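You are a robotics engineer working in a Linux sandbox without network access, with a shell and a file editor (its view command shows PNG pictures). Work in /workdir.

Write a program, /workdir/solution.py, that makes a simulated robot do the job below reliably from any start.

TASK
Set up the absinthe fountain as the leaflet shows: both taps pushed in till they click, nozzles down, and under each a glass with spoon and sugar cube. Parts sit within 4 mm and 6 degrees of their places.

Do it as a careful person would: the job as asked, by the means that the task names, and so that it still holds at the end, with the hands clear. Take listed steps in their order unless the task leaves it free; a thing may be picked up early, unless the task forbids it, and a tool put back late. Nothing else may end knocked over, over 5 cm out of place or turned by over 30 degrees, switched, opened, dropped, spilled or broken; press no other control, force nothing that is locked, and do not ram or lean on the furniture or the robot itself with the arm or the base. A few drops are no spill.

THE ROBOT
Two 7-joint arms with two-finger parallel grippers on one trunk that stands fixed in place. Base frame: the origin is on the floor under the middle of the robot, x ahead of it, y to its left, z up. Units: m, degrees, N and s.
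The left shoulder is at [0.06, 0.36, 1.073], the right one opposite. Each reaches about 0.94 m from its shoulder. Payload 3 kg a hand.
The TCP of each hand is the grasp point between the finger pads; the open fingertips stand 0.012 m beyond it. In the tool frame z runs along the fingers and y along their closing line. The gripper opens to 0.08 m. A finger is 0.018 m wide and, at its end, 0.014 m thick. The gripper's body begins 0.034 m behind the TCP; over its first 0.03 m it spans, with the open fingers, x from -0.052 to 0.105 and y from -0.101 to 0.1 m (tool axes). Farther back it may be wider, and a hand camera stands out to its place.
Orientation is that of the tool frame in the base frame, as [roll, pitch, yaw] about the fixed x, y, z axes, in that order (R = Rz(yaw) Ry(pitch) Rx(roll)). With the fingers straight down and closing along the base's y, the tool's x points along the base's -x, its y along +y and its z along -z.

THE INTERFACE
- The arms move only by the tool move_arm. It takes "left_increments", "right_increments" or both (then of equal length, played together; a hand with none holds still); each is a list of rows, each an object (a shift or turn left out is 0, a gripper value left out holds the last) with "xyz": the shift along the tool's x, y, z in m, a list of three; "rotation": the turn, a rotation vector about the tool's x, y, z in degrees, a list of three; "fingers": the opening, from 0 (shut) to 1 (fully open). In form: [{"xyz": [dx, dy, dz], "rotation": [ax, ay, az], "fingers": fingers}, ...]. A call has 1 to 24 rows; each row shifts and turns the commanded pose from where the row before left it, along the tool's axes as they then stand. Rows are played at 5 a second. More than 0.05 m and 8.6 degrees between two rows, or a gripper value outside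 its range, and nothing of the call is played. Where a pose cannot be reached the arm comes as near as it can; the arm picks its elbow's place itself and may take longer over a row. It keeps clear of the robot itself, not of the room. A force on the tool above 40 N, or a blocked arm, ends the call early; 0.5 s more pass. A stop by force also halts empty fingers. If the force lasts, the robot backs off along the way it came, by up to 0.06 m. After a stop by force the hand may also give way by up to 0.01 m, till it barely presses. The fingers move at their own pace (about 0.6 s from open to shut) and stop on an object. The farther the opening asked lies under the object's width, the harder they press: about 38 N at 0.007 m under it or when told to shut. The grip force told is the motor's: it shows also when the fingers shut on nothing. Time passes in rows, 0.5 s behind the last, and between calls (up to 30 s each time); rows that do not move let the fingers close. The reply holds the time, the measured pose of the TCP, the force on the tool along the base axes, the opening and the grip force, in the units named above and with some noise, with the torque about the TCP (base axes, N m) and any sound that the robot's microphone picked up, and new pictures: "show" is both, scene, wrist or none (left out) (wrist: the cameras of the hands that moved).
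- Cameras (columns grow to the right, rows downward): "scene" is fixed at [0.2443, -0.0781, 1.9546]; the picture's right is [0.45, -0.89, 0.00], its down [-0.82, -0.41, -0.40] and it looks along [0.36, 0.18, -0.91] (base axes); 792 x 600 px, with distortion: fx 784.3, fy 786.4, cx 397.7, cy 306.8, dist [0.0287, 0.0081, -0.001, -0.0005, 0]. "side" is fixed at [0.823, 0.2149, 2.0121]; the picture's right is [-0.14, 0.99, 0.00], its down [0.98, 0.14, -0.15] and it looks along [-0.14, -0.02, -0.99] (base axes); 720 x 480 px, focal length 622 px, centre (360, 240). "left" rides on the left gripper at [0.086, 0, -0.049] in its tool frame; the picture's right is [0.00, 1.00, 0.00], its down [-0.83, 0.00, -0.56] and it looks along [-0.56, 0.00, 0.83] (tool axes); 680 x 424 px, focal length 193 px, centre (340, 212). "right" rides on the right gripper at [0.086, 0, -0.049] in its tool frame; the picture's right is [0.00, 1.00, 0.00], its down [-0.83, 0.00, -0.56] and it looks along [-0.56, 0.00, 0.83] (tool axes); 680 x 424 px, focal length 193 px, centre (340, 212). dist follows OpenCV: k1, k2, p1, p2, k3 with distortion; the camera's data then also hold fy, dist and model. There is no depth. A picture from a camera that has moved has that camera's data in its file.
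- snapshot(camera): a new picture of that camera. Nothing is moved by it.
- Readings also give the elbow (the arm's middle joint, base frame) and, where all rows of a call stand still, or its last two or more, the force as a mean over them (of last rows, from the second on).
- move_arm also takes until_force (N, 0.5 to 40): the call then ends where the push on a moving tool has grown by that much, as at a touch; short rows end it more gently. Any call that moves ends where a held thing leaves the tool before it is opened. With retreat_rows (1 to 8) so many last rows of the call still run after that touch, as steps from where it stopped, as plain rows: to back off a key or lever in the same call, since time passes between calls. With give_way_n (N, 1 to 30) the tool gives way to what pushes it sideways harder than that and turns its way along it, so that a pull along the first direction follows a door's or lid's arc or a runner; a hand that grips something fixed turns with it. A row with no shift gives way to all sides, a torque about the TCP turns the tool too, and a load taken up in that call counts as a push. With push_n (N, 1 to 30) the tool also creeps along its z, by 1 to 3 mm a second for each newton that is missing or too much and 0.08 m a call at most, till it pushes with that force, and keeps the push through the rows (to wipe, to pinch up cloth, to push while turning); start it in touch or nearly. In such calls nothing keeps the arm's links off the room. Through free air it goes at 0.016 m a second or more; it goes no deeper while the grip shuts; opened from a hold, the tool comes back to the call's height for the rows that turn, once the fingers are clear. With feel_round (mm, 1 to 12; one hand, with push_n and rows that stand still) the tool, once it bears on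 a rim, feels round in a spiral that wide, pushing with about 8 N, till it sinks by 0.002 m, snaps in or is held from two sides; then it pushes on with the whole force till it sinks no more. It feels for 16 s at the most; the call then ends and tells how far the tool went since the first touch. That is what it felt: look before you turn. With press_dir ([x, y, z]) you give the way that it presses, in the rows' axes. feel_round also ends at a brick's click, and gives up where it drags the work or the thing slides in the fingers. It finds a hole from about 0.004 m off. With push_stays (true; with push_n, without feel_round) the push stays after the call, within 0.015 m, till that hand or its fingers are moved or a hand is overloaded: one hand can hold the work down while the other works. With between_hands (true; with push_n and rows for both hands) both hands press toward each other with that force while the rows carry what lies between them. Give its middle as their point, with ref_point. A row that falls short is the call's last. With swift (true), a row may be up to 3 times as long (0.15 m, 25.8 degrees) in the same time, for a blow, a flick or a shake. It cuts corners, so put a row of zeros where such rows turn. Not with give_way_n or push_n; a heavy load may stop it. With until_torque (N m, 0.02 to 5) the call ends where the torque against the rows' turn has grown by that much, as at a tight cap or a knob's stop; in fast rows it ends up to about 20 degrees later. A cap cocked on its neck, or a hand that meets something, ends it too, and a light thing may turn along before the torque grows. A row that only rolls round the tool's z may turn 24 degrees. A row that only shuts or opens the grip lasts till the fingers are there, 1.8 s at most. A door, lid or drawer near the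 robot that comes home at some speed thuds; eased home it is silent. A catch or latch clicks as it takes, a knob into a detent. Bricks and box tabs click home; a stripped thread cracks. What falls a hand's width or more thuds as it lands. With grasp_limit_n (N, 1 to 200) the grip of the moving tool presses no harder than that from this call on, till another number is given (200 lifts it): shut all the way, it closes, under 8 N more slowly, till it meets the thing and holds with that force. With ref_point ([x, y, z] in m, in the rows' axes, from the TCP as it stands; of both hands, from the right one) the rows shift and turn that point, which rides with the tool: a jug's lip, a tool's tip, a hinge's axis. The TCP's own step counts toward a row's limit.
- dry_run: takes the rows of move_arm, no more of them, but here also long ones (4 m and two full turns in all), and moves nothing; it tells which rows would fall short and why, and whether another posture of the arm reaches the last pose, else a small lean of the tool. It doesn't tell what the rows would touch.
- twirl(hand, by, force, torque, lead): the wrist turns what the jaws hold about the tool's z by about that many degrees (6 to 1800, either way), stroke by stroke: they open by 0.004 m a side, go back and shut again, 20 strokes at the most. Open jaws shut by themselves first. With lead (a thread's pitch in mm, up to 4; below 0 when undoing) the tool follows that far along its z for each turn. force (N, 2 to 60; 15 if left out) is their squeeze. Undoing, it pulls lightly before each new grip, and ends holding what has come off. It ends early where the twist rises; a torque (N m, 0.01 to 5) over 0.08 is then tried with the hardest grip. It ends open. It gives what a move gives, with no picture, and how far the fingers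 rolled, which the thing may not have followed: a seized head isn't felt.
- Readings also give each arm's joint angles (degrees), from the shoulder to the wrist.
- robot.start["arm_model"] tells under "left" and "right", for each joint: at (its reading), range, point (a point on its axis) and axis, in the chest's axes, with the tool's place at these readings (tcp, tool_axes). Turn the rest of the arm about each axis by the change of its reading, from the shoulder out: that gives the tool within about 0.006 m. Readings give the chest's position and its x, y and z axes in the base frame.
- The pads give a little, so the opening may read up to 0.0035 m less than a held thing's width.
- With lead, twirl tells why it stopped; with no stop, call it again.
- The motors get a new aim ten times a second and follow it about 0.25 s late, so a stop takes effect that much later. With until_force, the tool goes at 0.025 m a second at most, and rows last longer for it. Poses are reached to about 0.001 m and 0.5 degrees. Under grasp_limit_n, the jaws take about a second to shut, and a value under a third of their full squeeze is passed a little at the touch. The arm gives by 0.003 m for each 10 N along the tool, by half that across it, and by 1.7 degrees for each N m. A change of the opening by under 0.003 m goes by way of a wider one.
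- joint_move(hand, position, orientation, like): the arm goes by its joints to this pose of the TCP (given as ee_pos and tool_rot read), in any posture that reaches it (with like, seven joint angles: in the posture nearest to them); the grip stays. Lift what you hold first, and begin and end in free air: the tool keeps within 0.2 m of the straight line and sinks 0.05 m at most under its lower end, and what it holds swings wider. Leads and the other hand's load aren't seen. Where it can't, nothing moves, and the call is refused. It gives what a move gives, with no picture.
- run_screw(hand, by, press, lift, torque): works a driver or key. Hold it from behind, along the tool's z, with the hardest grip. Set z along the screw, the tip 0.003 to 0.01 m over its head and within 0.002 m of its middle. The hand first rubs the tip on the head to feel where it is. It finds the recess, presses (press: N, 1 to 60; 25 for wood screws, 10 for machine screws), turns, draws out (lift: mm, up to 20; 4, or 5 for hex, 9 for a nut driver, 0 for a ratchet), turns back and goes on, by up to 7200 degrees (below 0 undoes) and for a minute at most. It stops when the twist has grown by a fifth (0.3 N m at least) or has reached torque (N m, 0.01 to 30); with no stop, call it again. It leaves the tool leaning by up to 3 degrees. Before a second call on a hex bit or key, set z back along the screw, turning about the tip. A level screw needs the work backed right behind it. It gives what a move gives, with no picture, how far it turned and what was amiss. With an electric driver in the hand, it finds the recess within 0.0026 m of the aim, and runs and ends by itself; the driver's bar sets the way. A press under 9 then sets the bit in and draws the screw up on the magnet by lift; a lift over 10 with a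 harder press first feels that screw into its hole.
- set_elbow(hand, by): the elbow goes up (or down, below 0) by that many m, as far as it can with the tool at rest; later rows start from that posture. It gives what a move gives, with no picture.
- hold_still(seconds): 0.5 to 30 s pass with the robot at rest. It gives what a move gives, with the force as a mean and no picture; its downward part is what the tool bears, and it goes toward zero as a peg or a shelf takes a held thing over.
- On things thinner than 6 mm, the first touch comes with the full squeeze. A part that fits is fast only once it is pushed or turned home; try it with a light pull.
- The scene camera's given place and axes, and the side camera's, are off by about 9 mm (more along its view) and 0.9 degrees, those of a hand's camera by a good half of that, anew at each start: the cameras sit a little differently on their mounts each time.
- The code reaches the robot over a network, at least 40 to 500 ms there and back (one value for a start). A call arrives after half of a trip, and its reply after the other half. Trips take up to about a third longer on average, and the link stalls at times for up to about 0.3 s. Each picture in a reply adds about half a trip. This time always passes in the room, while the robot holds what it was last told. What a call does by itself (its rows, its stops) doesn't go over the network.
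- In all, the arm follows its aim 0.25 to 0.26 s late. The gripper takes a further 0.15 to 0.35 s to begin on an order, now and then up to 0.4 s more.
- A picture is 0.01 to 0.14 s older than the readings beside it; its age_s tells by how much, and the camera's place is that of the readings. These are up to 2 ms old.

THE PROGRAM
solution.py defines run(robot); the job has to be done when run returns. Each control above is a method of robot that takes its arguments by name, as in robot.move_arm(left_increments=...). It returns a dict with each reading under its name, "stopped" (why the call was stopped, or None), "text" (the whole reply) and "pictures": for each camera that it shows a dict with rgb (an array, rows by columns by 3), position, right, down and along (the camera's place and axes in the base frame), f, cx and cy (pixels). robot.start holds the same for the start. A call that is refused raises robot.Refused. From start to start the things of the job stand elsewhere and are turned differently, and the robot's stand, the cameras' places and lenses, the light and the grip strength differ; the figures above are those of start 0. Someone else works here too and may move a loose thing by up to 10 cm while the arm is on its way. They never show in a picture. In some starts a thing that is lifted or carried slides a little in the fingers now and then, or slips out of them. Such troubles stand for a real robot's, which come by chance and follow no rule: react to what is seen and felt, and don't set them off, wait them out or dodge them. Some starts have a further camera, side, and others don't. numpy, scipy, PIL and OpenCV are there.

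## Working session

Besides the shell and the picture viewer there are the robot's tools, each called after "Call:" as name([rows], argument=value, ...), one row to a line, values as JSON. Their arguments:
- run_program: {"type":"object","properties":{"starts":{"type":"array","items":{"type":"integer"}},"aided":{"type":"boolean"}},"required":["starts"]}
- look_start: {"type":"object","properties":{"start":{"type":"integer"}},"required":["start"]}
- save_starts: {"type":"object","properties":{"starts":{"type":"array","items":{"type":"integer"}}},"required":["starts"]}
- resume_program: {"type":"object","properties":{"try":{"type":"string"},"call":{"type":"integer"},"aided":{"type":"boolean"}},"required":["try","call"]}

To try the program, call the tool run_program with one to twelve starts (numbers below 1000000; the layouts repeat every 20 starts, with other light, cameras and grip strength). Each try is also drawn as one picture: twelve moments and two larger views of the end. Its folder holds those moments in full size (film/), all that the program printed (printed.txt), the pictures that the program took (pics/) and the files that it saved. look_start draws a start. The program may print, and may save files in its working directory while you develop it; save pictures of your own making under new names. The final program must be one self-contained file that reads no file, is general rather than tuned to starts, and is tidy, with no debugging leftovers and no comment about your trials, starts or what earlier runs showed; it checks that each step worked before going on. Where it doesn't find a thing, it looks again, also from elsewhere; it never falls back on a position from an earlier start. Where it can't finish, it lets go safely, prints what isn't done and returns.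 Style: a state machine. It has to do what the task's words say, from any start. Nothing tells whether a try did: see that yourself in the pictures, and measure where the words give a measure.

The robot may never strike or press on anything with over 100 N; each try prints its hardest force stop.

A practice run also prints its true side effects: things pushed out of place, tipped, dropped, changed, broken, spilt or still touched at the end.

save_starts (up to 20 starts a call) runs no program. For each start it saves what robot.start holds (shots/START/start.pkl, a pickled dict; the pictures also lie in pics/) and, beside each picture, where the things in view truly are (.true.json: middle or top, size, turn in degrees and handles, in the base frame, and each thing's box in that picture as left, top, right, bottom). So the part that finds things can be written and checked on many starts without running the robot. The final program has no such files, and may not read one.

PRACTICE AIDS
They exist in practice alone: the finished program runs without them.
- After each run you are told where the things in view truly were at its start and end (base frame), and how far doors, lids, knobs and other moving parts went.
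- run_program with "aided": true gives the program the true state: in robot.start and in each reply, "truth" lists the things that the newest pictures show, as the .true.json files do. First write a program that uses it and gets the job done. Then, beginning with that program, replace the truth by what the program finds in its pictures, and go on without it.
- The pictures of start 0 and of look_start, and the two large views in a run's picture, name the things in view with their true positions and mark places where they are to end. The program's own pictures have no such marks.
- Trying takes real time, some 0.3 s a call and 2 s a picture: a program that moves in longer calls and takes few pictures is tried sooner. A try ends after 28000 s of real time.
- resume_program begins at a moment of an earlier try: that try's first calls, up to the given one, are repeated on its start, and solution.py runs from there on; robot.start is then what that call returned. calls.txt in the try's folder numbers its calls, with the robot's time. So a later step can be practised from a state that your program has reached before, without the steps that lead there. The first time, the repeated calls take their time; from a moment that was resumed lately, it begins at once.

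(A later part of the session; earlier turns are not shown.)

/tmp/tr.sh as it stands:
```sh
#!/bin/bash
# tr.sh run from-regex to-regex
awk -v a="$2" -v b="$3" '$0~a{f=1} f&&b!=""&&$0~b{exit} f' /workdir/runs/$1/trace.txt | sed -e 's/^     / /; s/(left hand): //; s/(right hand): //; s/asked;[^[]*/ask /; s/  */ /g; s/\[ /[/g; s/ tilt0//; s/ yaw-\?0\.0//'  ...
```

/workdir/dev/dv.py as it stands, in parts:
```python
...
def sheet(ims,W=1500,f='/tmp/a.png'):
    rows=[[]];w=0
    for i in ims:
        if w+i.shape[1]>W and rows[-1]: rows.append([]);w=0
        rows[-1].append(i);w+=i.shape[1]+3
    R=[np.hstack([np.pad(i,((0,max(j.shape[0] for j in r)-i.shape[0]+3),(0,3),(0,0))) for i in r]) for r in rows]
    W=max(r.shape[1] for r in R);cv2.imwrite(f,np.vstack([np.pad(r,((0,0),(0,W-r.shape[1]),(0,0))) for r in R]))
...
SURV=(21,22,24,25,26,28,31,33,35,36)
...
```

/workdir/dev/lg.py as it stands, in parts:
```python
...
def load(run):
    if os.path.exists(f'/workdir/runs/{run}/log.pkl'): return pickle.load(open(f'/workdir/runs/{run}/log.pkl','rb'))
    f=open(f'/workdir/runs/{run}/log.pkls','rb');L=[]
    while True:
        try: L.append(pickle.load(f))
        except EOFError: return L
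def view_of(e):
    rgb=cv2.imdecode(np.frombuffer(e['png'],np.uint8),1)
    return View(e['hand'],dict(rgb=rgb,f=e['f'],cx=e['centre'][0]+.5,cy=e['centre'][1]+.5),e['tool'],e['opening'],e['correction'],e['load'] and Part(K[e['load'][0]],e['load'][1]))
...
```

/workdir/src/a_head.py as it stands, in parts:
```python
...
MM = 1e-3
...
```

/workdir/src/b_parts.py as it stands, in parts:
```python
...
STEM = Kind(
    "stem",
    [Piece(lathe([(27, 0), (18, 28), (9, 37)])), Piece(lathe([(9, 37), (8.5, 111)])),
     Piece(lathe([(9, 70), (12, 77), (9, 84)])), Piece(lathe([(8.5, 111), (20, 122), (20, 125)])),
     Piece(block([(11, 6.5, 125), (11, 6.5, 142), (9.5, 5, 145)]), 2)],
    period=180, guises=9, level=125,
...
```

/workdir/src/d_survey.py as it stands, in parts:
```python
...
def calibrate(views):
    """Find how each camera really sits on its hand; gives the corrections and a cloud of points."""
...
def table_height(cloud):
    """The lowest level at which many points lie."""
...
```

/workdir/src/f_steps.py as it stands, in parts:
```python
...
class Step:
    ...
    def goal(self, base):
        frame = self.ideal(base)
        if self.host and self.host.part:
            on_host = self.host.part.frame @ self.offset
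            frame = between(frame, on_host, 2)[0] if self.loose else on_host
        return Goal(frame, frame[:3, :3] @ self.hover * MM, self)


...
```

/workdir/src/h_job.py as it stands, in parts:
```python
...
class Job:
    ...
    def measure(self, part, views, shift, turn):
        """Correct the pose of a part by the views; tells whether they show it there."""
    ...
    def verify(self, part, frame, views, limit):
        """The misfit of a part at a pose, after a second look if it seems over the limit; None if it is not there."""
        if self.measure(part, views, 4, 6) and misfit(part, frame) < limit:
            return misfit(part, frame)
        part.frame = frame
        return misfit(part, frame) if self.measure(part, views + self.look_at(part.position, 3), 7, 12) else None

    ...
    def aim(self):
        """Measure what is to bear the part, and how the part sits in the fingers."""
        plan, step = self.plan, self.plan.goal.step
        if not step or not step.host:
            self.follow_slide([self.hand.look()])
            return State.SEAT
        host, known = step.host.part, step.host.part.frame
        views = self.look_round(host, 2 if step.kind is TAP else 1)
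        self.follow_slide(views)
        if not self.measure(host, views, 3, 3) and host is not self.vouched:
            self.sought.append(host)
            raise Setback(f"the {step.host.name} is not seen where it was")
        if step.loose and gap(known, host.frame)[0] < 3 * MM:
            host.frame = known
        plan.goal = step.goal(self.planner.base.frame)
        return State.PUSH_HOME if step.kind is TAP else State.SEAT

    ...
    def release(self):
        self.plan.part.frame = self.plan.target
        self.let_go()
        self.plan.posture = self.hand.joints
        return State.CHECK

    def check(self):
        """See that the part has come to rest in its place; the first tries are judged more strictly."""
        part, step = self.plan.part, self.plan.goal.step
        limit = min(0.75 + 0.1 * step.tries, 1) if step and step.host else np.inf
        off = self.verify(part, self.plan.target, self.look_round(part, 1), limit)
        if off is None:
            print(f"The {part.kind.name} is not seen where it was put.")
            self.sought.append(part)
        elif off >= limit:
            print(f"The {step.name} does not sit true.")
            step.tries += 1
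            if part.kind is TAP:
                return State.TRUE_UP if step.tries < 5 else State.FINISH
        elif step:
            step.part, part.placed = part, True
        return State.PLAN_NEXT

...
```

Call:
run_program(starts=[41,55,42,45,48,50,51,52], aided=true)

```text
start 41: the program ran to its end; ended at 966 s after 622 calls; force stops 0; side effects: none; picture: runs/024_start41/film.png
truly, at the start (base frame, m): fountain base middle [0.764, 0.102, 0.76], turned -76.0 degrees; fountain stem middle [0.779, 0.366, 0.812], turned 116.0 degrees; fountain globe middle [0.57, 0.301, 0.807], turned -30.0 degrees; ice basket middle [0.592, 0.437, 0.778], turned 151.0 degrees; fountain lid middle [0.761, 0.483, 0.761], turned -25.0 degrees; absinthe glass middle [0.883, -0.352, 0.789], turned -177.0 degrees; absinthe spoon middle [0.607, -0.104, 0.758], turned -177.0 degrees; sugar cube middle [0.897, -0.089, 0.748], turned 3.0 degrees; absinthe glass middle [0.779, -0.241, 0.789], turned -112.0 degrees; absinthe spoon middle [0.611, -0.17, 0.758], turned -177.0 degrees; sugar cube middle [0.781, -0.171, 0.748], turned -55.0 degrees; fountain tap middle [0.577, 0.145, 0.776], turned -75.0 degrees; fountain tap middle [0.603, 0.048, 0.776], turned -75.0 degrees; spoon rest middle [0.62, -0.136, 0.748], turned -87.0 degrees; sugar dish middle [0.66, -0.285, 0.744], turned 0.0 degrees; tap block middle [0.59, 0.096, 0.753], turned -75.0 degrees
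truly, at the end (base frame, m): fountain base middle [0.764, 0.101, 0.76], turned -90.0 degrees; fountain stem middle [0.764, 0.101, 0.828], turned 89.0 degrees; fountain globe middle [0.763, 0.101, 0.948], turned -92.0 degrees; ice basket middle [0.764, 0.101, 0.989], turned 148.0 degrees; fountain lid middle [0.763, 0.102, 1.041], turned -42.0 degrees; absinthe glass middle [0.762, 0.198, 0.805], turned -162.0 degrees; absinthe spoon middle [0.735, 0.194, 0.856], turned -172.0 degrees; sugar cube middle [0.763, 0.198, 0.865], turned 5.0 degrees; absinthe glass middle [0.765, 0.005, 0.805], turned -112.0 degrees; absinthe spoon middle [0.735, 0.003, 0.856], turned -180.0 degrees; sugar cube middle [0.765, 0.003, 0.865], turned 1.0 degrees; fountain tap middle [0.767, 0.181, 0.939], turned 178.0 degrees; fountain tap middle [0.76, 0.022, 0.939], turned -2.0 degrees; back bar lamp switch rocker middle [0.57, 0.585, 1.193], turned to 7.0 degrees (shut -7.0, open 7.0); sugar dish middle [0.66, -0.285, 0.744], turned 0.0 degrees; tap block middle [0.59, 0.096, 0.753], turned -75.0 degrees
truly, parts that move: back bar lamp switch rocker turns from -7 (shut) to 7 (open) degrees: 7 at the start, 7 to 7 on the way, 7 at the end
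The fountain is set up.

start 55: the program ran to its end; ended at 916 s after 593 calls; force stops 0; side effects: none; picture: runs/024_start55/film.png
truly, at the start (base frame, m): fountain base middle [0.81, 0.212, 0.76], turned -90.0 degrees; fountain stem middle [0.589, 0.473, 0.812], turned 11.0 degrees; fountain globe middle [0.73, 0.471, 0.807], turned 21.0 degrees; ice basket middle [0.589, 0.573, 0.778], turned -71.0 degrees; fountain lid middle [0.751, 0.674, 0.761], turned 169.0 degrees; absinthe glass middle [0.779, -0.023, 0.789], turned 2.0 degrees; absinthe spoon middle [0.623, 0.019, 0.758], turned -167.0 degrees; sugar cube middle [0.891, -0.093, 0.748], turned -122.0 degrees; absinthe glass middle [0.833, -0.167, 0.789], turned 150.0 degrees; absinthe spoon middle [0.638, -0.045, 0.758], turned -167.0 degrees; sugar cube middle [0.698, 0.138, 0.748], turned 4.0 degrees; fountain tap middle [0.604, 0.346, 0.776], turned -72.0 degrees; fountain tap middle [0.635, 0.251, 0.776], turned -72.0 degrees; spoon rest middle [0.642, -0.01, 0.748], turned -77.0 degrees; sugar dish middle [0.66, -0.135, 0.744], turned 0.0 degrees; tap block middle [0.62, 0.299, 0.753], turned -72.0 degrees
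truly, at the end (base frame, m): fountain base middle [0.796, 0.272, 0.76], turned -96.0 degrees; fountain stem middle [0.796, 0.272, 0.828], turned 84.0 degrees; fountain globe middle [0.796, 0.272, 0.948], turned 84.0 degrees; ice basket middle [0.796, 0.272, 0.989], turned -78.0 degrees; fountain lid middle [0.796, 0.272, 1.041], turned 162.0 degrees; absinthe glass middle [0.807, 0.367, 0.805], turned -4.0 degrees; absinthe spoon middle [0.758, 0.175, 0.856], turned -179.0 degrees; sugar cube middle [0.807, 0.367, 0.865], turned 174.0 degrees; absinthe glass middle [0.787, 0.176, 0.805], turned 159.0 degrees; absinthe spoon middle [0.779, 0.371, 0.856], turned 174.0 degrees; sugar cube middle [0.787, 0.176, 0.865], turned -2.0 degrees; fountain tap middle [0.805, 0.351, 0.939], turned 174.0 degrees; fountain tap middle [0.788, 0.193, 0.939], turned -6.0 degrees; tap block middle [0.62, 0.299, 0.753], turned -72.0 degrees; back bar lamp switch rocker middle [0.57, 0.735, 1.193], turned to 7.0 degrees (shut -7.0, open 7.0)
truly, parts that move: back bar lamp switch rocker turns from -7 (shut) to 7 (open) degrees: 7 at the start, 7 to 7 on the way, 7 at the end
The fountain is set up.

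start 42: the program ran to its end; ended at 719 s after 348 calls; force stops 0; side effects: none; picture: runs/024_start42/film.png
truly, at the start (base frame, m): fountain base middle [0.782, 0.225, 0.76], turned -90.0 degrees; fountain stem middle [0.577, 0.485, 0.812], turned 43.0 degrees; fountain globe middle [0.704, 0.452, 0.807], turned -168.0 degrees; ice basket middle [0.664, 0.587, 0.778], turned -65.0 degrees; fountain lid middle [0.809, 0.57, 0.761], turned -132.0 degrees; absinthe glass middle [0.791, -0.011, 0.789], turned 100.0 degrees; absinthe spoon middle [0.575, 0.066, 0.758], turned 177.0 degrees; sugar cube middle [0.679, 0.21, 0.748], turned -95.0 degrees; absinthe glass middle [0.791, -0.102, 0.789], turned 120.0 degrees; absinthe spoon middle [0.572, 0.0, 0.758], turned 177.0 degrees; sugar cube middle [0.689, -0.06, 0.748], turned -175.0 degrees; fountain tap middle [0.597, 0.302, 0.776], turned -89.0 degrees; fountain tap middle [0.598, 0.202, 0.776], turned -89.0 degrees; tap block middle [0.598, 0.252, 0.753], turned -89.0 degrees; spoon rest middle [0.584, 0.033, 0.748], turned -93.0 degrees; sugar dish middle [0.66, -0.135, 0.744], turned 0.0 degrees
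truly, at the end (base frame, m): fountain base middle [0.768, 0.21, 0.76], turned -96.0 degrees; fountain stem middle [0.768, 0.21, 0.828], turned 84.0 degrees; fountain globe middle [0.768, 0.21, 0.948], turned -96.0 degrees; ice basket middle [0.767, 0.21, 0.989], turned -72.0 degrees; fountain lid middle [0.767, 0.21, 1.041], turned -139.0 degrees; absinthe glass middle [0.759, 0.115, 0.805], turned 109.0 degrees; absinthe spoon middle [0.575, 0.066, 0.758], turned 177.0 degrees; sugar cube middle [0.552, -0.139, 0.748], turned -96.0 degrees; absinthe glass middle [0.747, -0.158, 0.769], turned 142.0 degrees; absinthe spoon middle [0.572, 0.0, 0.758], turned 177.0 degrees; sugar cube middle [0.689, -0.06, 0.748], turned -175.0 degrees; fountain tap middle [0.597, 0.302, 0.776], turned -89.0 degrees; fountain tap middle [0.598, 0.202, 0.776], turned -89.0 degrees; tap block middle [0.598, 0.252, 0.753], turned -89.0 degrees; back bar lamp switch rocker middle [0.57, 0.735, 1.193], turned to 7.0 degrees (shut -7.0, open 7.0)
truly, parts that move: back bar lamp switch rocker turns from -7 (shut) to 7 (open) degrees: 7 at the start, 7 to 7 on the way, 7 at the end
Setback in CARRY: the left hand did not get through (stopped in row 7 (left hand): the held thing left the tool; the commanded pose is now the measured one).
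The glass was not found again.
Not done: left glass, left spoon, right spoon, left cube, right cube, left tap, right tap.

start 45: the program ran to its end; ended at 947 s after 609 calls; force stops 0; side effects: none; picture: runs/024_start45/film.png
truly, at the start (base frame, m): fountain base middle [0.746, 0.105, 0.76], turned -90.0 degrees; fountain stem middle [0.535, 0.281, 0.812], turned -100.0 degrees; fountain globe middle [0.788, 0.397, 0.807], turned -28.0 degrees; ice basket middle [0.617, 0.447, 0.778], turned -160.0 degrees; fountain lid middle [0.776, 0.518, 0.761], turned 105.0 degrees; absinthe glass middle [0.841, -0.11, 0.789], turned 3.0 degrees; absinthe spoon middle [0.716, -0.091, 0.758], turned -178.0 degrees; sugar cube middle [0.793, -0.215, 0.748], turned 4.0 degrees; absinthe glass middle [0.898, -0.202, 0.789], turned -129.0 degrees; absinthe spoon middle [0.718, -0.157, 0.758], turned -178.0 degrees; sugar cube middle [0.847, -0.051, 0.748], turned 56.0 degrees; fountain tap middle [0.572, 0.114, 0.776], turned -73.0 degrees; fountain tap middle [0.601, 0.018, 0.776], turned -73.0 degrees; sugar dish middle [0.66, -0.235, 0.744], turned 0.0 degrees; tap block middle [0.587, 0.066, 0.753], turned -73.0 degrees; spoon rest middle [0.728, -0.124, 0.748], turned -88.0 degrees
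truly, at the end (base frame, m): fountain base middle [0.746, 0.105, 0.76], turned -90.0 degrees; fountain stem middle [0.746, 0.105, 0.828], turned -90.0 degrees; fountain globe middle [0.747, 0.105, 0.948], turned -90.0 degrees; ice basket middle [0.747, 0.105, 0.989], turned -162.0 degrees; fountain lid middle [0.747, 0.106, 1.041], turned 106.0 degrees; absinthe glass middle [0.749, 0.009, 0.805], turned 6.0 degrees; absinthe spoon middle [0.718, 0.203, 0.856], turned -180.0 degrees; sugar cube middle [0.746, 0.008, 0.865], turned 0.0 degrees; absinthe glass middle [0.747, 0.201, 0.805], turned -129.0 degrees; absinthe spoon middle [0.719, 0.008, 0.856], turned 180.0 degrees; sugar cube middle [0.746, 0.201, 0.865], turned 90.0 degrees; fountain tap middle [0.747, 0.025, 0.939], turned 0.0 degrees; fountain tap middle [0.747, 0.184, 0.939], turned -180.0 degrees; back bar lamp switch rocker middle [0.57, 0.635, 1.193], turned to 7.0 degrees (shut -7.0, open 7.0); sugar dish middle [0.66, -0.235, 0.744], turned 0.0 degrees
truly, parts that move: back bar lamp switch rocker turns from -7 (shut) to 7 (open) degrees: 7 at the start, 7 to 7 on the way, 7 at the end
Setback in GRIP: the fingers met something on the way to the basket.
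The basket is no longer where it was.
The fountain is set up.

start 48: the program ran to its end; ended at 1222 s after 610 calls; force stops 0; side effects: none; picture: runs/024_start48/film.png
truly, at the start (base frame, m): fountain base middle [0.737, 0.109, 0.76], turned -93.0 degrees; fountain stem middle [0.698, 0.301, 0.812], turned -178.0 degrees; fountain globe middle [0.794, 0.368, 0.807], turned -92.0 degrees; ice basket middle [0.75, 0.513, 0.778], turned 24.0 degrees; fountain lid middle [0.674, 0.38, 0.761], turned 179.0 degrees; absinthe glass middle [0.89, -0.257, 0.789], turned 56.0 degrees; absinthe spoon middle [0.619, -0.098, 0.758], turned 179.0 degrees; sugar cube middle [0.77, -0.275, 0.748], turned 31.0 degrees; absinthe glass middle [0.908, -0.147, 0.789], turned 53.0 degrees; absinthe spoon middle [0.617, -0.164, 0.758], turned 179.0 degrees; sugar cube middle [0.77, -0.127, 0.748], turned -53.0 degrees; fountain tap middle [0.577, 0.214, 0.776], turned -98.0 degrees; fountain tap middle [0.564, 0.115, 0.776], turned -98.0 degrees; spoon rest middle [0.629, -0.132, 0.748], turned -91.0 degrees; tap block middle [0.571, 0.165, 0.753], turned -98.0 degrees; sugar dish middle [0.66, -0.235, 0.744], turned 0.0 degrees
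truly, at the end (base frame, m): fountain base middle [0.737, 0.109, 0.76], turned -93.0 degrees; fountain stem middle [0.737, 0.109, 0.828], turned 87.0 degrees; fountain globe middle [0.737, 0.108, 0.948], turned -94.0 degrees; ice basket middle [0.737, 0.108, 0.989], turned 19.0 degrees; fountain lid middle [0.736, 0.108, 1.041], turned 174.0 degrees; absinthe glass middle [0.733, 0.011, 0.805], turned 68.0 degrees; absinthe spoon middle [0.714, 0.206, 0.856], turned 177.0 degrees; sugar cube middle [0.742, 0.204, 0.865], turned -4.0 degrees; absinthe glass middle [0.742, 0.204, 0.805], turned 50.0 degrees; absinthe spoon middle [0.704, 0.008, 0.856], turned -175.0 degrees; sugar cube middle [0.733, 0.01, 0.865], turned 0.0 degrees; fountain tap middle [0.743, 0.188, 0.939], turned 176.0 degrees; fountain tap middle [0.732, 0.029, 0.939], turned -4.0 degrees; tap block middle [0.57, 0.165, 0.753], turned -97.0 degrees; sugar dish middle [0.66, -0.235, 0.744], turned 0.0 degrees
truly, parts that move: back bar lamp switch rocker turns from -7 (shut) to 7 (open) degrees: 7 at the start, 7 to 7 on the way, 7 at the end
The basket is no longer where it was.
The fountain is set up.

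start 50: the program ran to its end; ended at 1012 s after 677 calls; force stops 0; side effects: none; picture: runs/024_start50/film.png
truly, at the start (base frame, m): fountain base middle [0.79, 0.219, 0.76], turned -86.0 degrees; fountain stem middle [0.806, 0.579, 0.812], turned -18.0 degrees; fountain globe middle [0.818, 0.474, 0.807], turned -86.0 degrees; ice basket middle [0.666, 0.378, 0.778], turned 2.0 degrees; fountain lid middle [0.703, 0.597, 0.761], turned -141.0 degrees; absinthe glass middle [0.786, -0.003, 0.789], turned -72.0 degrees; absinthe spoon middle [0.64, 0.019, 0.758], turned -178.0 degrees; sugar cube middle [0.708, -0.215, 0.748], turned -121.0 degrees; absinthe glass middle [0.804, -0.097, 0.789], turned -111.0 degrees; absinthe spoon middle [0.643, -0.047, 0.758], turned -178.0 degrees; sugar cube middle [0.539, 0.056, 0.748], turned -31.0 degrees; fountain tap middle [0.652, 0.199, 0.776], turned -106.0 degrees; fountain tap middle [0.624, 0.103, 0.776], turned -106.0 degrees; sugar dish middle [0.66, -0.135, 0.744], turned 0.0 degrees; spoon rest middle [0.652, -0.014, 0.748], turned -88.0 degrees; tap block middle [0.638, 0.151, 0.753], turned -106.0 degrees
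truly, at the end (base frame, m): fountain base middle [0.791, 0.22, 0.76], turned -96.0 degrees; fountain stem middle [0.791, 0.22, 0.828], turned -94.0 degrees; fountain globe middle [0.791, 0.22, 0.948], turned -93.0 degrees; ice basket middle [0.791, 0.219, 0.989], turned -1.0 degrees; fountain lid middle [0.791, 0.218, 1.041], turned -142.0 degrees; absinthe glass middle [0.781, 0.125, 0.805], turned -78.0 degrees; absinthe spoon middle [0.751, 0.125, 0.856], turned 174.0 degrees; sugar cube middle [0.781, 0.123, 0.865], turned -96.0 degrees; absinthe glass middle [0.802, 0.316, 0.805], turned -131.0 degrees; absinthe spoon middle [0.774, 0.322, 0.856], turned 166.0 degrees; sugar cube middle [0.8, 0.314, 0.865], turned -100.0 degrees; fountain tap middle [0.795, 0.299, 0.939], turned 177.0 degrees; fountain tap middle [0.787, 0.14, 0.939], turned -3.0 degrees; tap block middle [0.638, 0.151, 0.753], turned -106.0 degrees
The base is no longer where it was.
Setback in SEAT: the globe did not go in.
The fountain is set up.

start 51: the program ran to its end; ended at 682 s after 400 calls; force stops 0; side effects: fountain spoon b on the floor; picture: runs/024_start51/film.png
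truly, at the start (base frame, m): fountain base middle [0.789, 0.187, 0.76], turned -76.0 degrees; fountain stem middle [0.59, 0.552, 0.812], turned -137.0 degrees; fountain globe middle [0.83, 0.458, 0.807], turned 98.0 degrees; ice basket middle [0.691, 0.47, 0.778], turned -16.0 degrees; fountain lid middle [0.721, 0.563, 0.761], turned -1.0 degrees; absinthe glass middle [0.791, -0.058, 0.789], turned -146.0 degrees; absinthe spoon middle [0.601, 0.089, 0.758], turned 154.0 degrees; sugar cube middle [0.826, -0.139, 0.748], turned -38.0 degrees; absinthe glass middle [0.789, -0.233, 0.789], turned -89.0 degrees; absinthe spoon middle [0.572, 0.029, 0.758], turned 154.0 degrees; sugar cube middle [0.632, -0.081, 0.748], turned -88.0 degrees; fountain tap middle [0.621, 0.304, 0.776], turned -86.0 degrees; fountain tap middle [0.628, 0.204, 0.776], turned -86.0 degrees; back bar lamp switch rocker middle [0.57, 0.685, 1.193], turned to 7.0 degrees (shut -7.0, open 7.0); spoon rest middle [0.596, 0.054, 0.748], turned -116.0 degrees; sugar dish middle [0.66, -0.185, 0.744], turned 0.0 degrees
truly, at the end (base frame, m): fountain base middle [0.774, 0.187, 0.76], turned -96.0 degrees; fountain stem middle [0.774, 0.186, 0.828], turned -96.0 degrees; fountain globe middle [0.774, 0.186, 0.948], turned 86.0 degrees; ice basket middle [0.774, 0.185, 0.989], turned -9.0 degrees; fountain lid middle [0.774, 0.186, 1.041], turned -6.0 degrees; absinthe glass middle [0.785, 0.282, 0.805], turned -152.0 degrees; absinthe spoon middle [0.757, 0.285, 0.856], turned 174.0 degrees; sugar cube middle [0.826, -0.139, 0.748], turned -38.0 degrees; absinthe glass middle [0.766, 0.091, 0.805], turned -95.0 degrees; absinthe spoon middle [0.356, 0.11, 0.001], turned -30.0 degrees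; sugar cube middle [0.632, -0.081, 0.748], turned -88.0 degrees; fountain tap middle [0.621, 0.304, 0.776], turned -86.0 degrees; fountain tap middle [0.628, 0.204, 0.776], turned -86.0 degrees; tap block middle [0.624, 0.254, 0.753], turned -86.0 degrees; back bar lamp switch rocker middle [0.57, 0.685, 1.193], turned to 7.0 degrees (shut -7.0, open 7.0); sugar dish middle [0.66, -0.185, 0.744], turned 0.0 degrees
truly, parts that move: back bar lamp switch rocker turns from -7 (shut) to 7 (open) degrees: 7 at the start, 7 to 7 on the way, 7 at the end
Setback in GRIP: the fingers met something on the way to the basket.
The basket is no longer where it was.
Setback in CARRY: the left hand did not get through (stopped in row 17 (left hand): the held thing left the tool; the commanded pose is now the measured one).
No way found to set the right spoon.
Not done: right spoon, left cube, right cube, left tap, right tap.

start 52: the program ran to its end; ended at 1131 s after 701 calls; force stops 0; side effects: none; picture: runs/024_start52/film.png
truly, at the start (base frame, m): fountain base middle [0.792, 0.253, 0.76], turned -88.0 degrees; fountain stem middle [0.676, 0.589, 0.812], turned 17.0 degrees; fountain globe middle [0.647, 0.405, 0.807], turned 9.0 degrees; ice basket middle [0.556, 0.559, 0.778], turned -53.0 degrees; fountain lid middle [0.805, 0.501, 0.761], turned 2.0 degrees; absinthe glass middle [0.816, 0.038, 0.789], turned -117.0 degrees; absinthe spoon middle [0.644, 0.011, 0.758], turned -171.0 degrees; sugar cube middle [0.551, 0.166, 0.748], turned -115.0 degrees; absinthe glass middle [0.898, -0.147, 0.789], turned -70.0 degrees; absinthe spoon middle [0.654, -0.054, 0.758], turned -171.0 degrees; sugar cube middle [0.661, 0.076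, 0.748], turned 105.0 degrees; fountain tap middle [0.64, 0.266, 0.776], turned -85.0 degrees; fountain tap middle [0.648, 0.167, 0.776], turned -85.0 degrees; sugar dish middle [0.66, -0.135, 0.744], turned 0.0 degrees; spoon rest middle [0.66, -0.02, 0.748], turned -81.0 degrees; tap block middle [0.645, 0.217, 0.753], turned -85.0 degrees
truly, at the end (base frame, m): fountain base middle [0.793, 0.281, 0.76], turned -96.0 degrees; fountain stem middle [0.793, 0.281, 0.828], turned 84.0 degrees; fountain globe middle [0.793, 0.28, 0.948], turned 84.0 degrees; ice basket middle [0.793, 0.281, 0.989], turned -59.0 degrees; fountain lid middle [0.793, 0.282, 1.041], turned 75.0 degrees; absinthe glass middle [0.804, 0.377, 0.805], turned -123.0 degrees; absinthe spoon middle [0.777, 0.38, 0.856], turned 174.0 degrees; sugar cube middle [0.784, 0.185, 0.865], turned -92.0 degrees; absinthe glass middle [0.783, 0.185, 0.805], turned -60.0 degrees; absinthe spoon middle [0.757, 0.185, 0.856], turned -178.0 degrees; sugar cube middle [0.803, 0.379, 0.865], turned -6.0 degrees; fountain tap middle [0.801, 0.359, 0.939], turned 174.0 degrees; fountain tap middle [0.784, 0.202, 0.939], turned -6.0 degrees; tap block middle [0.645, 0.217, 0.753], turned -85.0 degrees; back bar lamp switch rocker middle [0.57, 0.735, 1.193], turned to 7.0 degrees (shut -7.0, open 7.0)
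truly, parts that move: back bar lamp switch rocker turns from -7 (shut) to 7 (open) degrees: 7 at the start, 7 to 7 on the way, 7 at the end
Not found: base, tap block, globe, stem, basket, glass, glass, tap, tap, spoon rest, lid, cube, cube.
Setback in CARRY: the lid is not in the fingers.
Setback in CARRY: the left hand did not get through (stopped in row 22 (left hand): the held thing left the tool; the commanded pose is now the measured one).
The left cube does not sit true.
The fountain is set up.
```

```bash
cd /workdir; sort -n /tmp/mem.log | tail -1; tail -qn1 runs/024_*/trace.txt; /tmp/tr.sh 024_start41 "spoon@" "" | grep -v "held" | head -90
```

```text
3166
cpu 151.681538497 calls 622 wall 1720.0062928199768 MB 426 t 966.4
cpu 121.878567037 calls 348 wall 1240.9362270832062 MB 415 t 718.9
cpu 151.79206283 calls 609 wall 1678.5752539634705 MB 419 t 946.8
cpu 146.138090699 calls 610 wall 1955.5962927341461 MB 425 t 1222.2
cpu 150.860636884 calls 677 wall 1903.265438079834 MB 423 t 1011.7
cpu 135.513832705 calls 400 wall 1299.4104149341583 MB 427 t 682.1
cpu 218.348606138 calls 701 wall 1980.5258429050446 MB 549 t 1131.2
cpu 138.346958093 calls 593 wall 1636.5714762210846 MB 430 t 915.7
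9 left spoon@0.64,-0.10>0.76,0.20:L20(3>8)3.7 call 323 t503 cpu3
 measure spoon 2 m0.50 d [0.4 0.1 0. ] -0.1 err[1. 0.2 0.2] yaw0.1
 measure glass 2 m0.26 d [0.6 -0.1 0. ] 0.0 err[0.7 0. 0.2]
 stop 356 row 18 ask [] [-0.6 0.3 1.3]
 lower -0.2
 measure spoon 2 m0.37 d [-0.9 -0. 0. ] 0.0 err[0. -0.2 0.2] yaw-0.2
10 right spoon@0.64,-0.17>0.76,0.00:L10(3>0)3.0 call 362 t562 cpu1
 measure spoon 2 m0.50 d [0.3 -0.3 0. ] -0.0 err[0.7 0.1 0.2] yaw0.2
 measure glass 2 m0.22 d [-2.3 -0. 0. ] 0.0 err[-2.6 -0.1 0.2]
 stop 394 row 17 ask [] [0.1 -0.6 1.1]
 lower -0.5
 measure spoon 2 m0.46 d [-0.1 -0.7 0. ] -0.0 err[0.3 0.3 0.2] yaw0.4
11 right cube@0.78,-0.17>0.76,0.00:R24(35>90)3.6 call 400 t613 cpu2
 measure cube 2 m0.39 d [-0.3 0.1 0. ] -0.7 err[0.5 -0.2 0.2] yaw-0.4
 measure spoon 2 m0.42 d [-0.4 -0.2 0. ] -0.0 err[-0.1 0.1 0.2] yaw0.4
 stop 429 row 16 ask [] [-0.3 -0.4 1.1]
 lower -0.8
 measure cube 2 m0.48 d [0.9 -0.8 0. ] 1.0 err[0.1 -0.5 0.2] yaw0.4
12 ~cube@0.90,-0.09>0.55,-0.05:R36(-155>-176)6.6 call 435 t666 cpu12
 measure cube 2 m0.48 d [0.3 0.1 0. ] -1.4 err[0.2 -0.6 0.2] yaw-1.2
 stop 462 row 16 ask [] [-0.5 -0.1 1. ]
 lower -0.0
 measure cube 2 m0.51 d [1.2 0.3 0. ] -0.2 err[-0.3 0.3 0.2] yaw-0.2
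13 left cube@0.55,-0.05>0.76,0.20:L24(-86>-86)4.7 call 468 t726 cpu6
 measure cube 2 m0.32 d [0.1 0.1 0. ] 2.7 err[-0.2 0.4 0.2] yaw2.5
 measure spoon 2 m0.39 d [0.4 0.3 0. ] -0.2 err[0.5 0.1 0.2] yaw-0.4
 stop 506 row 14 ask [] [-1.3 0.1 0.1]
 lower -0.5
 measure cube 2 m0.46 d [0.4 0.6 0. ] 2.2 err[-0.1 0.1 0.2] yaw1.2
14 left tap@0.59,0.04>0.76,0.00:R24(14>87)2.6 call 512 t796 cpu6
 measure tap 2 m0.43 d [-0.2 -0.1 0. ] 2.0 err[-0. 0.1 0.2] yaw1.2 tilt90
 measure globe 3 m0.34 d [0.3 -0.7 0. ] -0.0 err[-0.2 -0.7 0.2] yaw0.1
 push_home 540
 stop 545 row 22 ask ['heard: snap'] [-0.7 -1.3 -0.1]
 press True [3.5 -0. 1.4]
 measure tap 2 m0.47 d [0.1 0.5 0. ] 0.0 err[-0.1 -0. -0.2] yaw0.1 tilt90
15 right tap@0.56,0.14>0.77,0.20:L24(14>-93)2.9 call 551 t857 cpu2
 measure tap 2 m0.40 d [-0.3 -0. 0. ] 1.2 err[0.1 -0.4 0.2] yaw-0.2 tilt90
 measure globe 3 m0.34 d [0.1 1. 0. ] 0.6 err[-0.2 0.3 0.2] yaw0.7
 push_home 581
 stop 586 row 23 ask ['heard: snap'] [-0.3 2.9 1.1]
 press True [3.3 1.3 1.8]
 measure tap 2 m0.40 d [-0.2 0.3 0. ] 0.0 err[-0.1 -0.4 -0.2] yaw-0.3 tilt90
 inspect 592
 measure glass 4 m0.25 d [-0.2 0.5 0. ] 0.0 err[-0.2 0.6 0.2]
 measure glass 4 m0.22 d [0.1 0.7 0. ] 0.0 err[-0.2 0.6 0.2]
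 measure spoon 4 m0.44 d [1.1 0.5 0. ] -0.1 err[0.2 0.3 0.2] yaw-0.3
 measure spoon 4 m0.41 d [-0.4 -0.8 0. ] -0.2 err[0.9 -0.5 0.2] yaw0.2
 measure cube 4 m0.31 d [0.1 0.2 0. ] -1.9 err[-0. 0.3 0.2] yaw-0.7
 measure cube 4 m0.26 d [-0.4 0.1 0. ] -1.0 err[-0.3 -0.4 0.2] yaw-0.6
 measure cube 7 m0.33 d [0.8 -0.5 0. ] 0.6 err[-0.2 -0.6 0.2] yaw-0.2
 measure tap 4 m0.36 d [-0.5 0.5 0. ] 0.0 err[-0.9 0.5 -0.2] yaw-0.9 tilt90
 measure tap 4 m0.33 d [-1.1 0.1 0. ] 0.0 err[-1.2 -0.4 -0.2] yaw-0.3 tilt90
 finish 620
cpu 151.681538497 calls 622 wall 1720.0062928199768 MB 426 t 966.4
```

```bash
cd /workdir; for r in 024_start42 024_start51 024_start52; do echo == $r; grep -B7 -A9 "SETBACK carry" runs/$r/trace.txt | sed -e 's/^     / /; s/  */ /g' | cut -c1-170; done; grep -c slide runs/024_*/trace.txt; head -12 runs/024_start52/trace.txt | cut -c1-150
```

```text
== 024_start42
 stop 278 row 12 (right hand): asked; [] [-0.4 1.2 0.4]
 lower 0.5
 measure glass 2 m0.38 d [-0.2 -0.1 0. ] 0.0 err[-0.2 -0.6 -1.1] yaw0.0 tilt0
8 left glass@0.79,-0.10>0.78,0.31:L36(-45>-66)3.2 call 284 t584 cpu2
 measure glass 2 m0.35 d [ 0.7 -0.2 0. ] 0.0 err[ 0. -0.6 -1.1] yaw0.0 tilt0
 held glass w59.5 err[-0.7 -0.3 -1.1] yaw0.0 tilt0
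 stop 307 row 7 (left hand): the held thing left the tool; the command [] [-0.9 0.1 1. ]
 SETBACK carry the left hand did not get through (stopped in row 7 (left hand): the held thing left the tool; the commanded pose is now the measured one)
 recover 307
 search 310
 measure dish 3 m0.27 d [-1.8 0.1 0. ] -0.2 err[-2.3 -0. -1.1] yaw-0.1 tilt0
 measure cube 3 m0.50 d [ 0.5 -0.2 0. ] 0.9 err[ 0.4 0.1 -1.1] yaw-0.1 tilt0
 finish 346
cpu 121.878567037 calls 348 wall 1240.9362270832062 MB 415 t 718.9
== 024_start51
 stop 335 row 18 (left hand): asked; t [] [ 0.2 -0.4 0.4]
 lower -0.7
 measure spoon 2 m0.43 d [0.4 0.1 0. ] 0.2 err[ 0.8 0.2 -0. ] yaw-0.2 tilt0
11 right spoon@0.60,0.02>0.76,0.09:L10(-26>-6)3.1 call 341 t572 cpu1
 measure spoon 2 m0.60 d [0.4 0.5 0. ] 0.2 err[ 0.7 0.4 -0. ] yaw0.3 tilt0
 held spoon w9.3 err[ 0.7 0.3 -0. ] yaw0.1 tilt0
 stop 358 row 17 (left hand): the held thing left the tool; the comman ['heard: thud'] [-0.5 0.7 -1.4]
 SETBACK carry the left hand did not get through (stopped in row 17 (left hand): the held thing left the tool; the commanded pose is now the measured one)
 recover 358
 search 361
 measure base 3 m0.30 d [0.6 0.9 0. ] 0.5 err[ 1.1 -0.4 -0. ] yaw0.0 tilt0
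 finish 398
cpu 135.513832705 calls 400 wall 1299.4104149341583 MB 427 t 682.1
== 024_start52
 measure globe 2 m0.40 d [-0.4 0. 0. ] -0.3 err[-0. -0.1 -0.6] yaw-0.5 tilt0
 stop 203 row 4 (left hand): asked; th [] [ 0.4 -0.2 0.2]
 lower 1.1
 measure basket 2 m0.50 d [ 0.4 -0.2 0. ] 0.0 err[ 0.4 0.6 -0.6] yaw0.0 tilt0
5 lid@0.81,0.50>0.79,0.28:L0(60>53)2.2 call 209 t376 cpu1
 measure lid 2 m0.45 d [-0.1 0.1 0. ] 0.0 err[ 0.3 0.6 -0.6] yaw0.0 tilt0
 held lid w17.0 err[ 0.5 0.5 -0.6] yaw0.0 tilt0
 SETBACK carry the lid is not in the fingers
 recover 229
 search 232
6 lid@0.80,0.50>0.79,0.28:L0(180>173)2.2 call 240 t420 cpu1
 measure lid 2 m0.40 d [-1.1 0.3 0. ] 0.0 err[-0.2 0.3 -0.6] yaw0.0 tilt0
 held lid w17.4 err[-0.2 0.4 -0.6] yaw0.0 tilt0
 stop 262 row 22 (left hand): the held thing left the tool; the comman ['heard: thud'] [ 0. 0. -1.]
 SETBACK carry the left hand did not get through (stopped in row 22 (left hand): the held thing left the tool; the commanded pose is now the measured one)
 recover 262
 search 265
 measure base 3 m0.33 d [ 0.7 -0.2 0. ] 0.2 err[ 0.4 -0.5 -0.6] yaw0.2 tilt0
7 lid@0.74,0.50>0.79,0.28:L0(-60>-67)2.0 call 281 t486 cpu1
 measure lid 2 m0.45 d [ 0.4 -0.3 0. ] 0.0 err[ 0. -0.4 -0.6] yaw0.0 tilt0
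 held lid w17.1 err[-0.3 -0.1 -0.6] yaw0.0 tilt0
 held lid w17.1 err[-0.2 0.1 0.1] yaw0.0 tilt0
 held lid w17.1 err[ 0.2 -0.6 0.2] yaw0.0 tilt0
 measure basket 2 m0.44 d [-0.1 0. 0. ] 0.0 err[ 0.2 0.7 -0.6] yaw0.0 tilt0
runs/024_start41/trace.txt:0
runs/024_start42/trace.txt:0
runs/024_start45/trace.txt:1
runs/024_start48/trace.txt:0
runs/024_start50/trace.txt:14
runs/024_start51/trace.txt:0
runs/024_start52/trace.txt:2
runs/024_start55/trace.txt:0
   survey 0
found 3 cpu57 table 0.7560
   survey 32
found 16 cpu51 table 0.7394
1 base@0.79,0.25>0.79,0.28:L0(92>84)1.1 call 64 t132 cpu2
     measure base 2 m0.37 d [-0.5  0.3  0. ] -0.2 err[ 0.2 -0.1 -0.6] yaw0.1 tilt0
     held base w14.1 err[-0.1 -0.2 -0.6] yaw0.1 tilt0
     held base w14.1 err[-0.1  0.5  0.1] yaw0.2 tilt0
     stop 88 row 10 (left hand): asked; t [] [-1.9 -0.1 -9.3]
     lower 0.0
     measure base 2 m0.38 d [ 0.4 -1.4  0. ] -0.2 err[ 0.1  0.1 -0.6] yaw-0.2 tilt0
2 stem@0.68,0.59>0.79,0.28:L0(-165>-96)2.7 call 94 t201 cpu3
```

View /workdir/runs/024_start42/film.png

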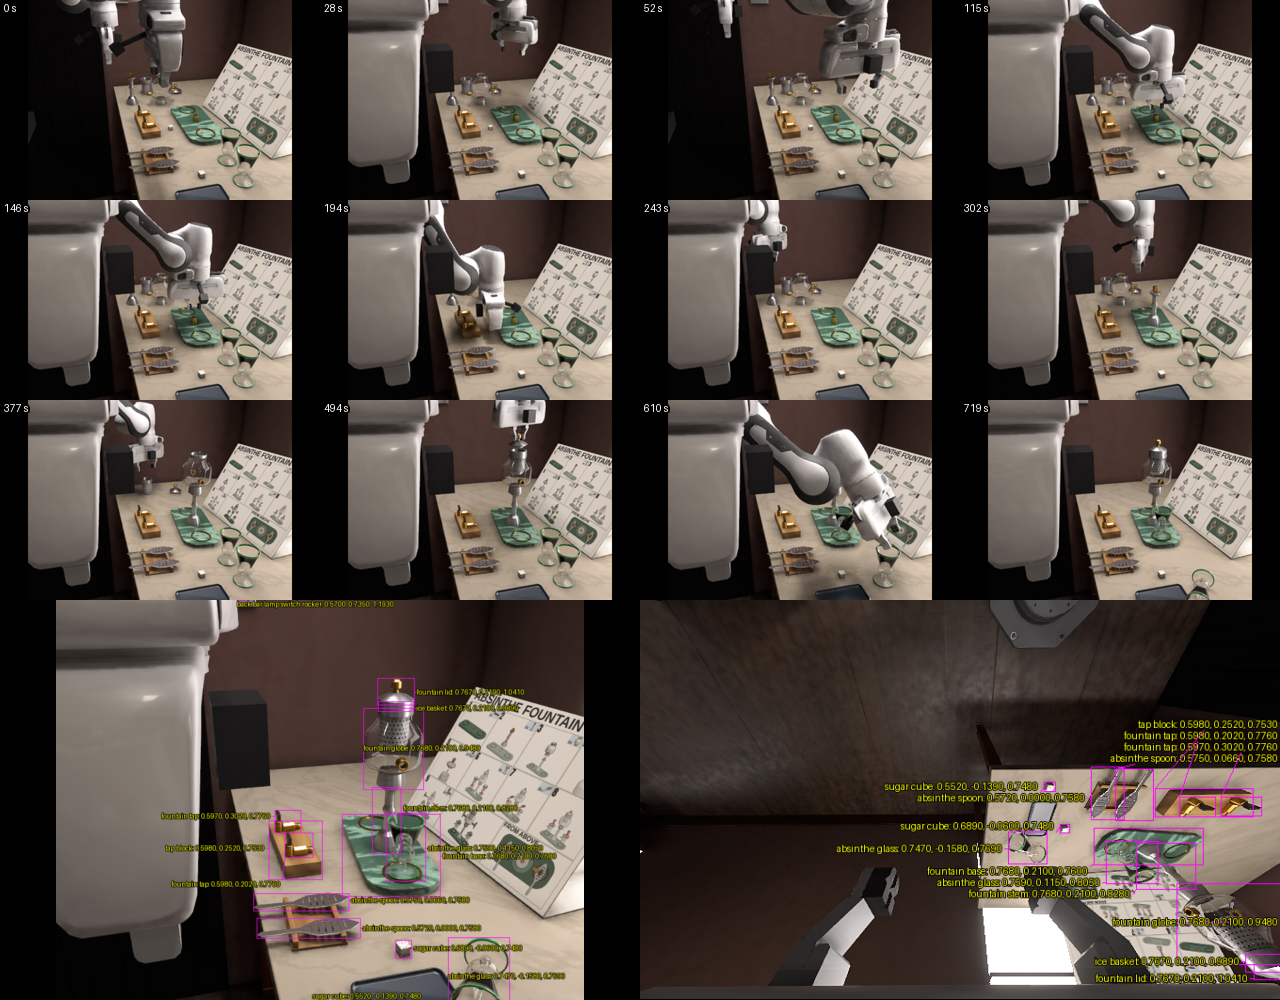

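```bash
cd /workdir; /tmp/tr.sh 024_start50 "stem@" "basket@" | cut -c1-110 | awk 'NR<24 || NR>62' | head -60; cat > /tmp/t7.py <<'E'
exec(open('/workdir/dev/lg.py').read())
L=load('024_start52')[:14]
V=[view_of(e) for e in L];C,cloud=calibrate(V)
h=cloud[(cloud[:,2]>.5)&(cloud[:,0]>.4),2];print(len(cloud),np.histogram(h,np.arange(.73,.775,.003))[0],table_height(cloud))
sheet([cv2.resize(V[i].rgb[::-1,::-1,::-1],None,fx=.7,fy=.7) for i in (0,2,9)])
E
python3 /tmp/t7.py
```

```text
3 stem@0.81,0.58>0.79,0.22:L12(74>-6)3.2 call 81 t146 cpu3
 measure stem 2 m0.45 d [-0.1 -0.7 0. ] -1.6 err[0.1 -1.1 0.4] yaw0.7
 held stem w21.8 err[0.1 -0.1 0.4] yaw0.1
 held stem w21.8 err[-0.4 0.6 0.8]
 held stem w21.7 err[-0.3 0.7 0.8]
 measure base 2 m0.36 d [-0.1 0.5 0. ] 0.0 err[-0. -0.4 0.4] yaw0.1
 stop 110 row 3 ask [] [-1. 1.6 -1.4]
 lower -0.0
 measure stem 2 m0.49 d [-0.5 -0.3 0. ] 0.4 err[-0.5 -0.7 0.4] yaw0.5
4 globe@0.82,0.47>0.79,0.22:L0(-176>174)2.6 call 116 t200 cpu1
 measure globe 2 m0.32 d [0.5 1.1 0. ] 0.5 err[-0.1 0.9 0.4] yaw0.4
 held globe w58.6 err[-0. -0.1 0.4] yaw0.4
 held globe w57.8 err[-0. -0. 3.1] yaw-0.2
 held globe w57.8 err[0.2 -0.4 3.1] yaw-0.2
 slide 2.9 mm 0.3 deg err[23.7 -19.3 -21.3] yaw-0.2
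 measure stem 2 m0.25 d [0.7 0.3 0. ] 5.3 err[0.2 -0.4 0.4] yaw5.8
 stop 145 row 12 ask [] [-0.1 0.1 -2.1]
 lower 15.9
 held globe w57.8 err[0.5 -0.4 0.6] yaw0.6
 slide 1.1 mm 0.5 deg err[-0.6 -0.4 0.6] yaw0.6
 stop 151 row 13 ask [] [0. 0.5 -3.1]
 lower 16.0
 held globe w57.8 err[0.8 -0.5 0.6] yaw-0.2
 slide 1.4 mm 0.5 deg err[0.6 -0.4 1.2] yaw1.0
 stop 228 row 10 ask [] [1. -0.3 -2.8]
 lower 20.2
 held globe w57.7 err[0.7 -0.1 0.9] yaw0.9
 slide 0.3 mm 0.0 deg err[0.5 -0.1 0.7] yaw0.9
 SETBACK seat the globe did not go in
 recover 230
 held globe w57.7 err[0.6 -0.2 0.4] yaw1.3
 slide 0.4 mm 0.2 deg err[0.2 -0.2 0.6] yaw1.3
 stop 239 row 24 ask [] [0.2 -0.7 -2.7]
 lower 0.3
5 globe@0.82,0.47>0.79,0.22:L0(64>60)2.6 call 241 t361 cpu1
 measure globe 2 m0.40 d [1. -0.4 0. ] -0.9 err[-0.1 -0.5 0.4] yaw-0.5
 held globe w58.0 err[-0.2 -0.4 0.4] yaw-0.5
 held globe w58.0 err[-0.5 -0.3 1.4] yaw-0.2
 held globe w58.0 err[0.3 -0.9 0.9] yaw-0.2
 measure stem 2 m0.33 d [-0.5 -0.5 0. ] -2.5 err[-0.4 -0.9 0.4] yaw1.3
 stop 272 row 23 ask [] [0.3 -0.5 -2. ]
 lower 0.3
 measure globe 2 m0.44 d [0.4 0.5 0. ] 0.3 err[0.1 -0.4 0.4] yaw-0.4
3849 [  4   6  39  61  17  28  32  74 257 142  56  63  67  74  95] 0.7560279861692909
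```

View /tmp/a.png

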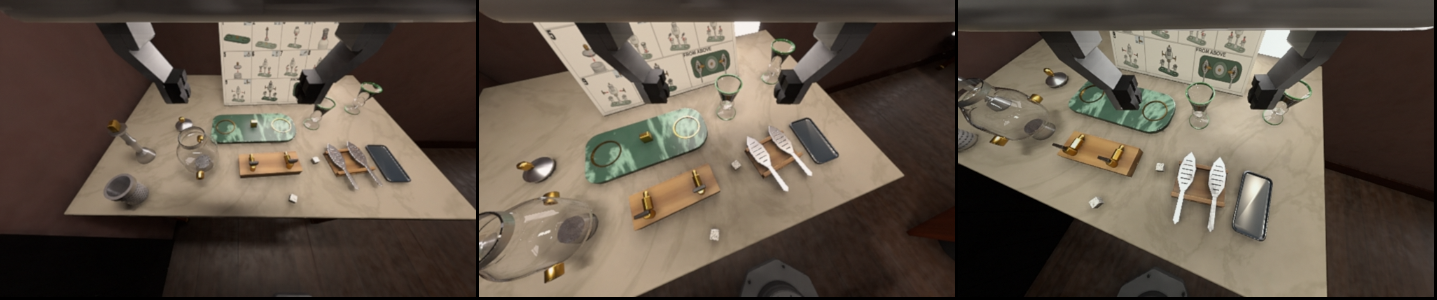

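```bash
cd /workdir; python3 - <<'E'
s=open('src/h_job.py').read()
s=s.replace('self.plan.part.frame = self.plan.target\n','self.plan.part.frame = self.plan.goal.frame\n')
s=s.replace('self.verify(part, self.plan.target,','self.verify(part, self.plan.goal.frame,')
s=s.replace('if not self.measure(host, views, 3, 3) and host','if not self.measure(host, views, 3, 3 * (host.kind is not STEM)) and host')
open('src/h_job.py','w').write(s)
E
cat > /tmp/t8.py <<'E'
exec(open('/workdir/dev/lg.py').read())
CL={}
for run in sorted(glob.glob('/workdir/runs/02[24]_*')):
    run=os.path.basename(run);V=[view_of(e) for e in load(run)[:14]];CL[run]=calibrate(V)[1]
for st in SURV: CL[st]=pickle.load(open(f'/workdir/runs/014_start{st}/cal.pkl','rb'))[1]
pickle.dump(CL,open('/workdir/dev/clouds.pkl','wb'))
E
python3 /tmp/t8.py; cat > /tmp/t9.py <<'E'
exec(open('/workdir/dev/lg.py').read())
CL=pickle.load(open('/workdir/dev/clouds.pkl','rb'))
for k,cloud in CL.items():
    c=cloud[(cloud[:,2]>.5)&(cloud[:,0]>.4)]
    levels=np.arange(.5,1.1,MM)
    spread=np.array([len(np.unique(np.rint(c[np.abs(c[:,2]-z)<2*MM,:2]/.04),axis=0)) for z in levels])
    i=np.argmax(spread>.5*spread.max())
    print(k,'%.4f'%table_height(cloud),'best %.3f'%levels[spread.argmax()],spread.max(),'table',spread[238:243].max(),'base',spread[253:260].max(),'below',spread[:233].max(),'above',spread[262:].max())
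E
python3 /tmp/t9.py
```

```text
022_start0 0.7401 best 0.740 77 table 77 base 45 below 7 above 24
022_start3 0.7402 best 0.741 85 table 85 base 34 below 13 above 20
022_start4 0.7396 best 0.740 93 table 93 base 52 below 15 above 29
022_start6 0.7403 best 0.740 84 table 84 base 45 below 6 above 24
022_start7 0.7400 best 0.740 72 table 72 base 38 below 9 above 21
022_start9 0.7404 best 0.742 66 table 66 base 45 below 5 above 31
024_start41 0.7402 best 0.740 88 table 88 base 52 below 4 above 29
024_start42 0.7389 best 0.739 68 table 68 base 47 below 8 above 15
024_start45 0.7406 best 0.741 65 table 65 base 49 below 5 above 31
024_start48 0.7400 best 0.739 85 table 85 base 51 below 10 above 27
024_start50 0.7404 best 0.741 77 table 77 base 46 below 7 above 22
024_start51 0.7400 best 0.740 80 table 80 base 44 below 13 above 31
024_start52 0.7560 best 0.757 53 table 45 base 53 below 5 above 22
024_start55 0.7400 best 0.739 76 table 76 base 49 below 9 above 30
21 0.7398 best 0.740 96 table 96 base 56 below 12 above 31
22 0.7394 best 0.741 67 table 67 base 48 below 7 above 23
24 0.7395 best 0.740 83 table 83 base 50 below 6 above 30
25 0.7404 best 0.740 56 table 56 base 47 below 9 above 24
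26 0.7401 best 0.741 105 table 105 base 49 below 9 above 27
28 0.7406 best 0.741 85 table 85 base 46 below 9 above 23
31 0.7409 best 0.740 69 table 69 base 54 below 9 above 28
33 0.7399 best 0.741 104 table 104 base 42 below 12 above 26
35 0.7405 best 0.740 71 table 71 base 48 below 6 above 24
36 0.7401 best 0.740 81 table 81 base 47 below 8 above 28
```

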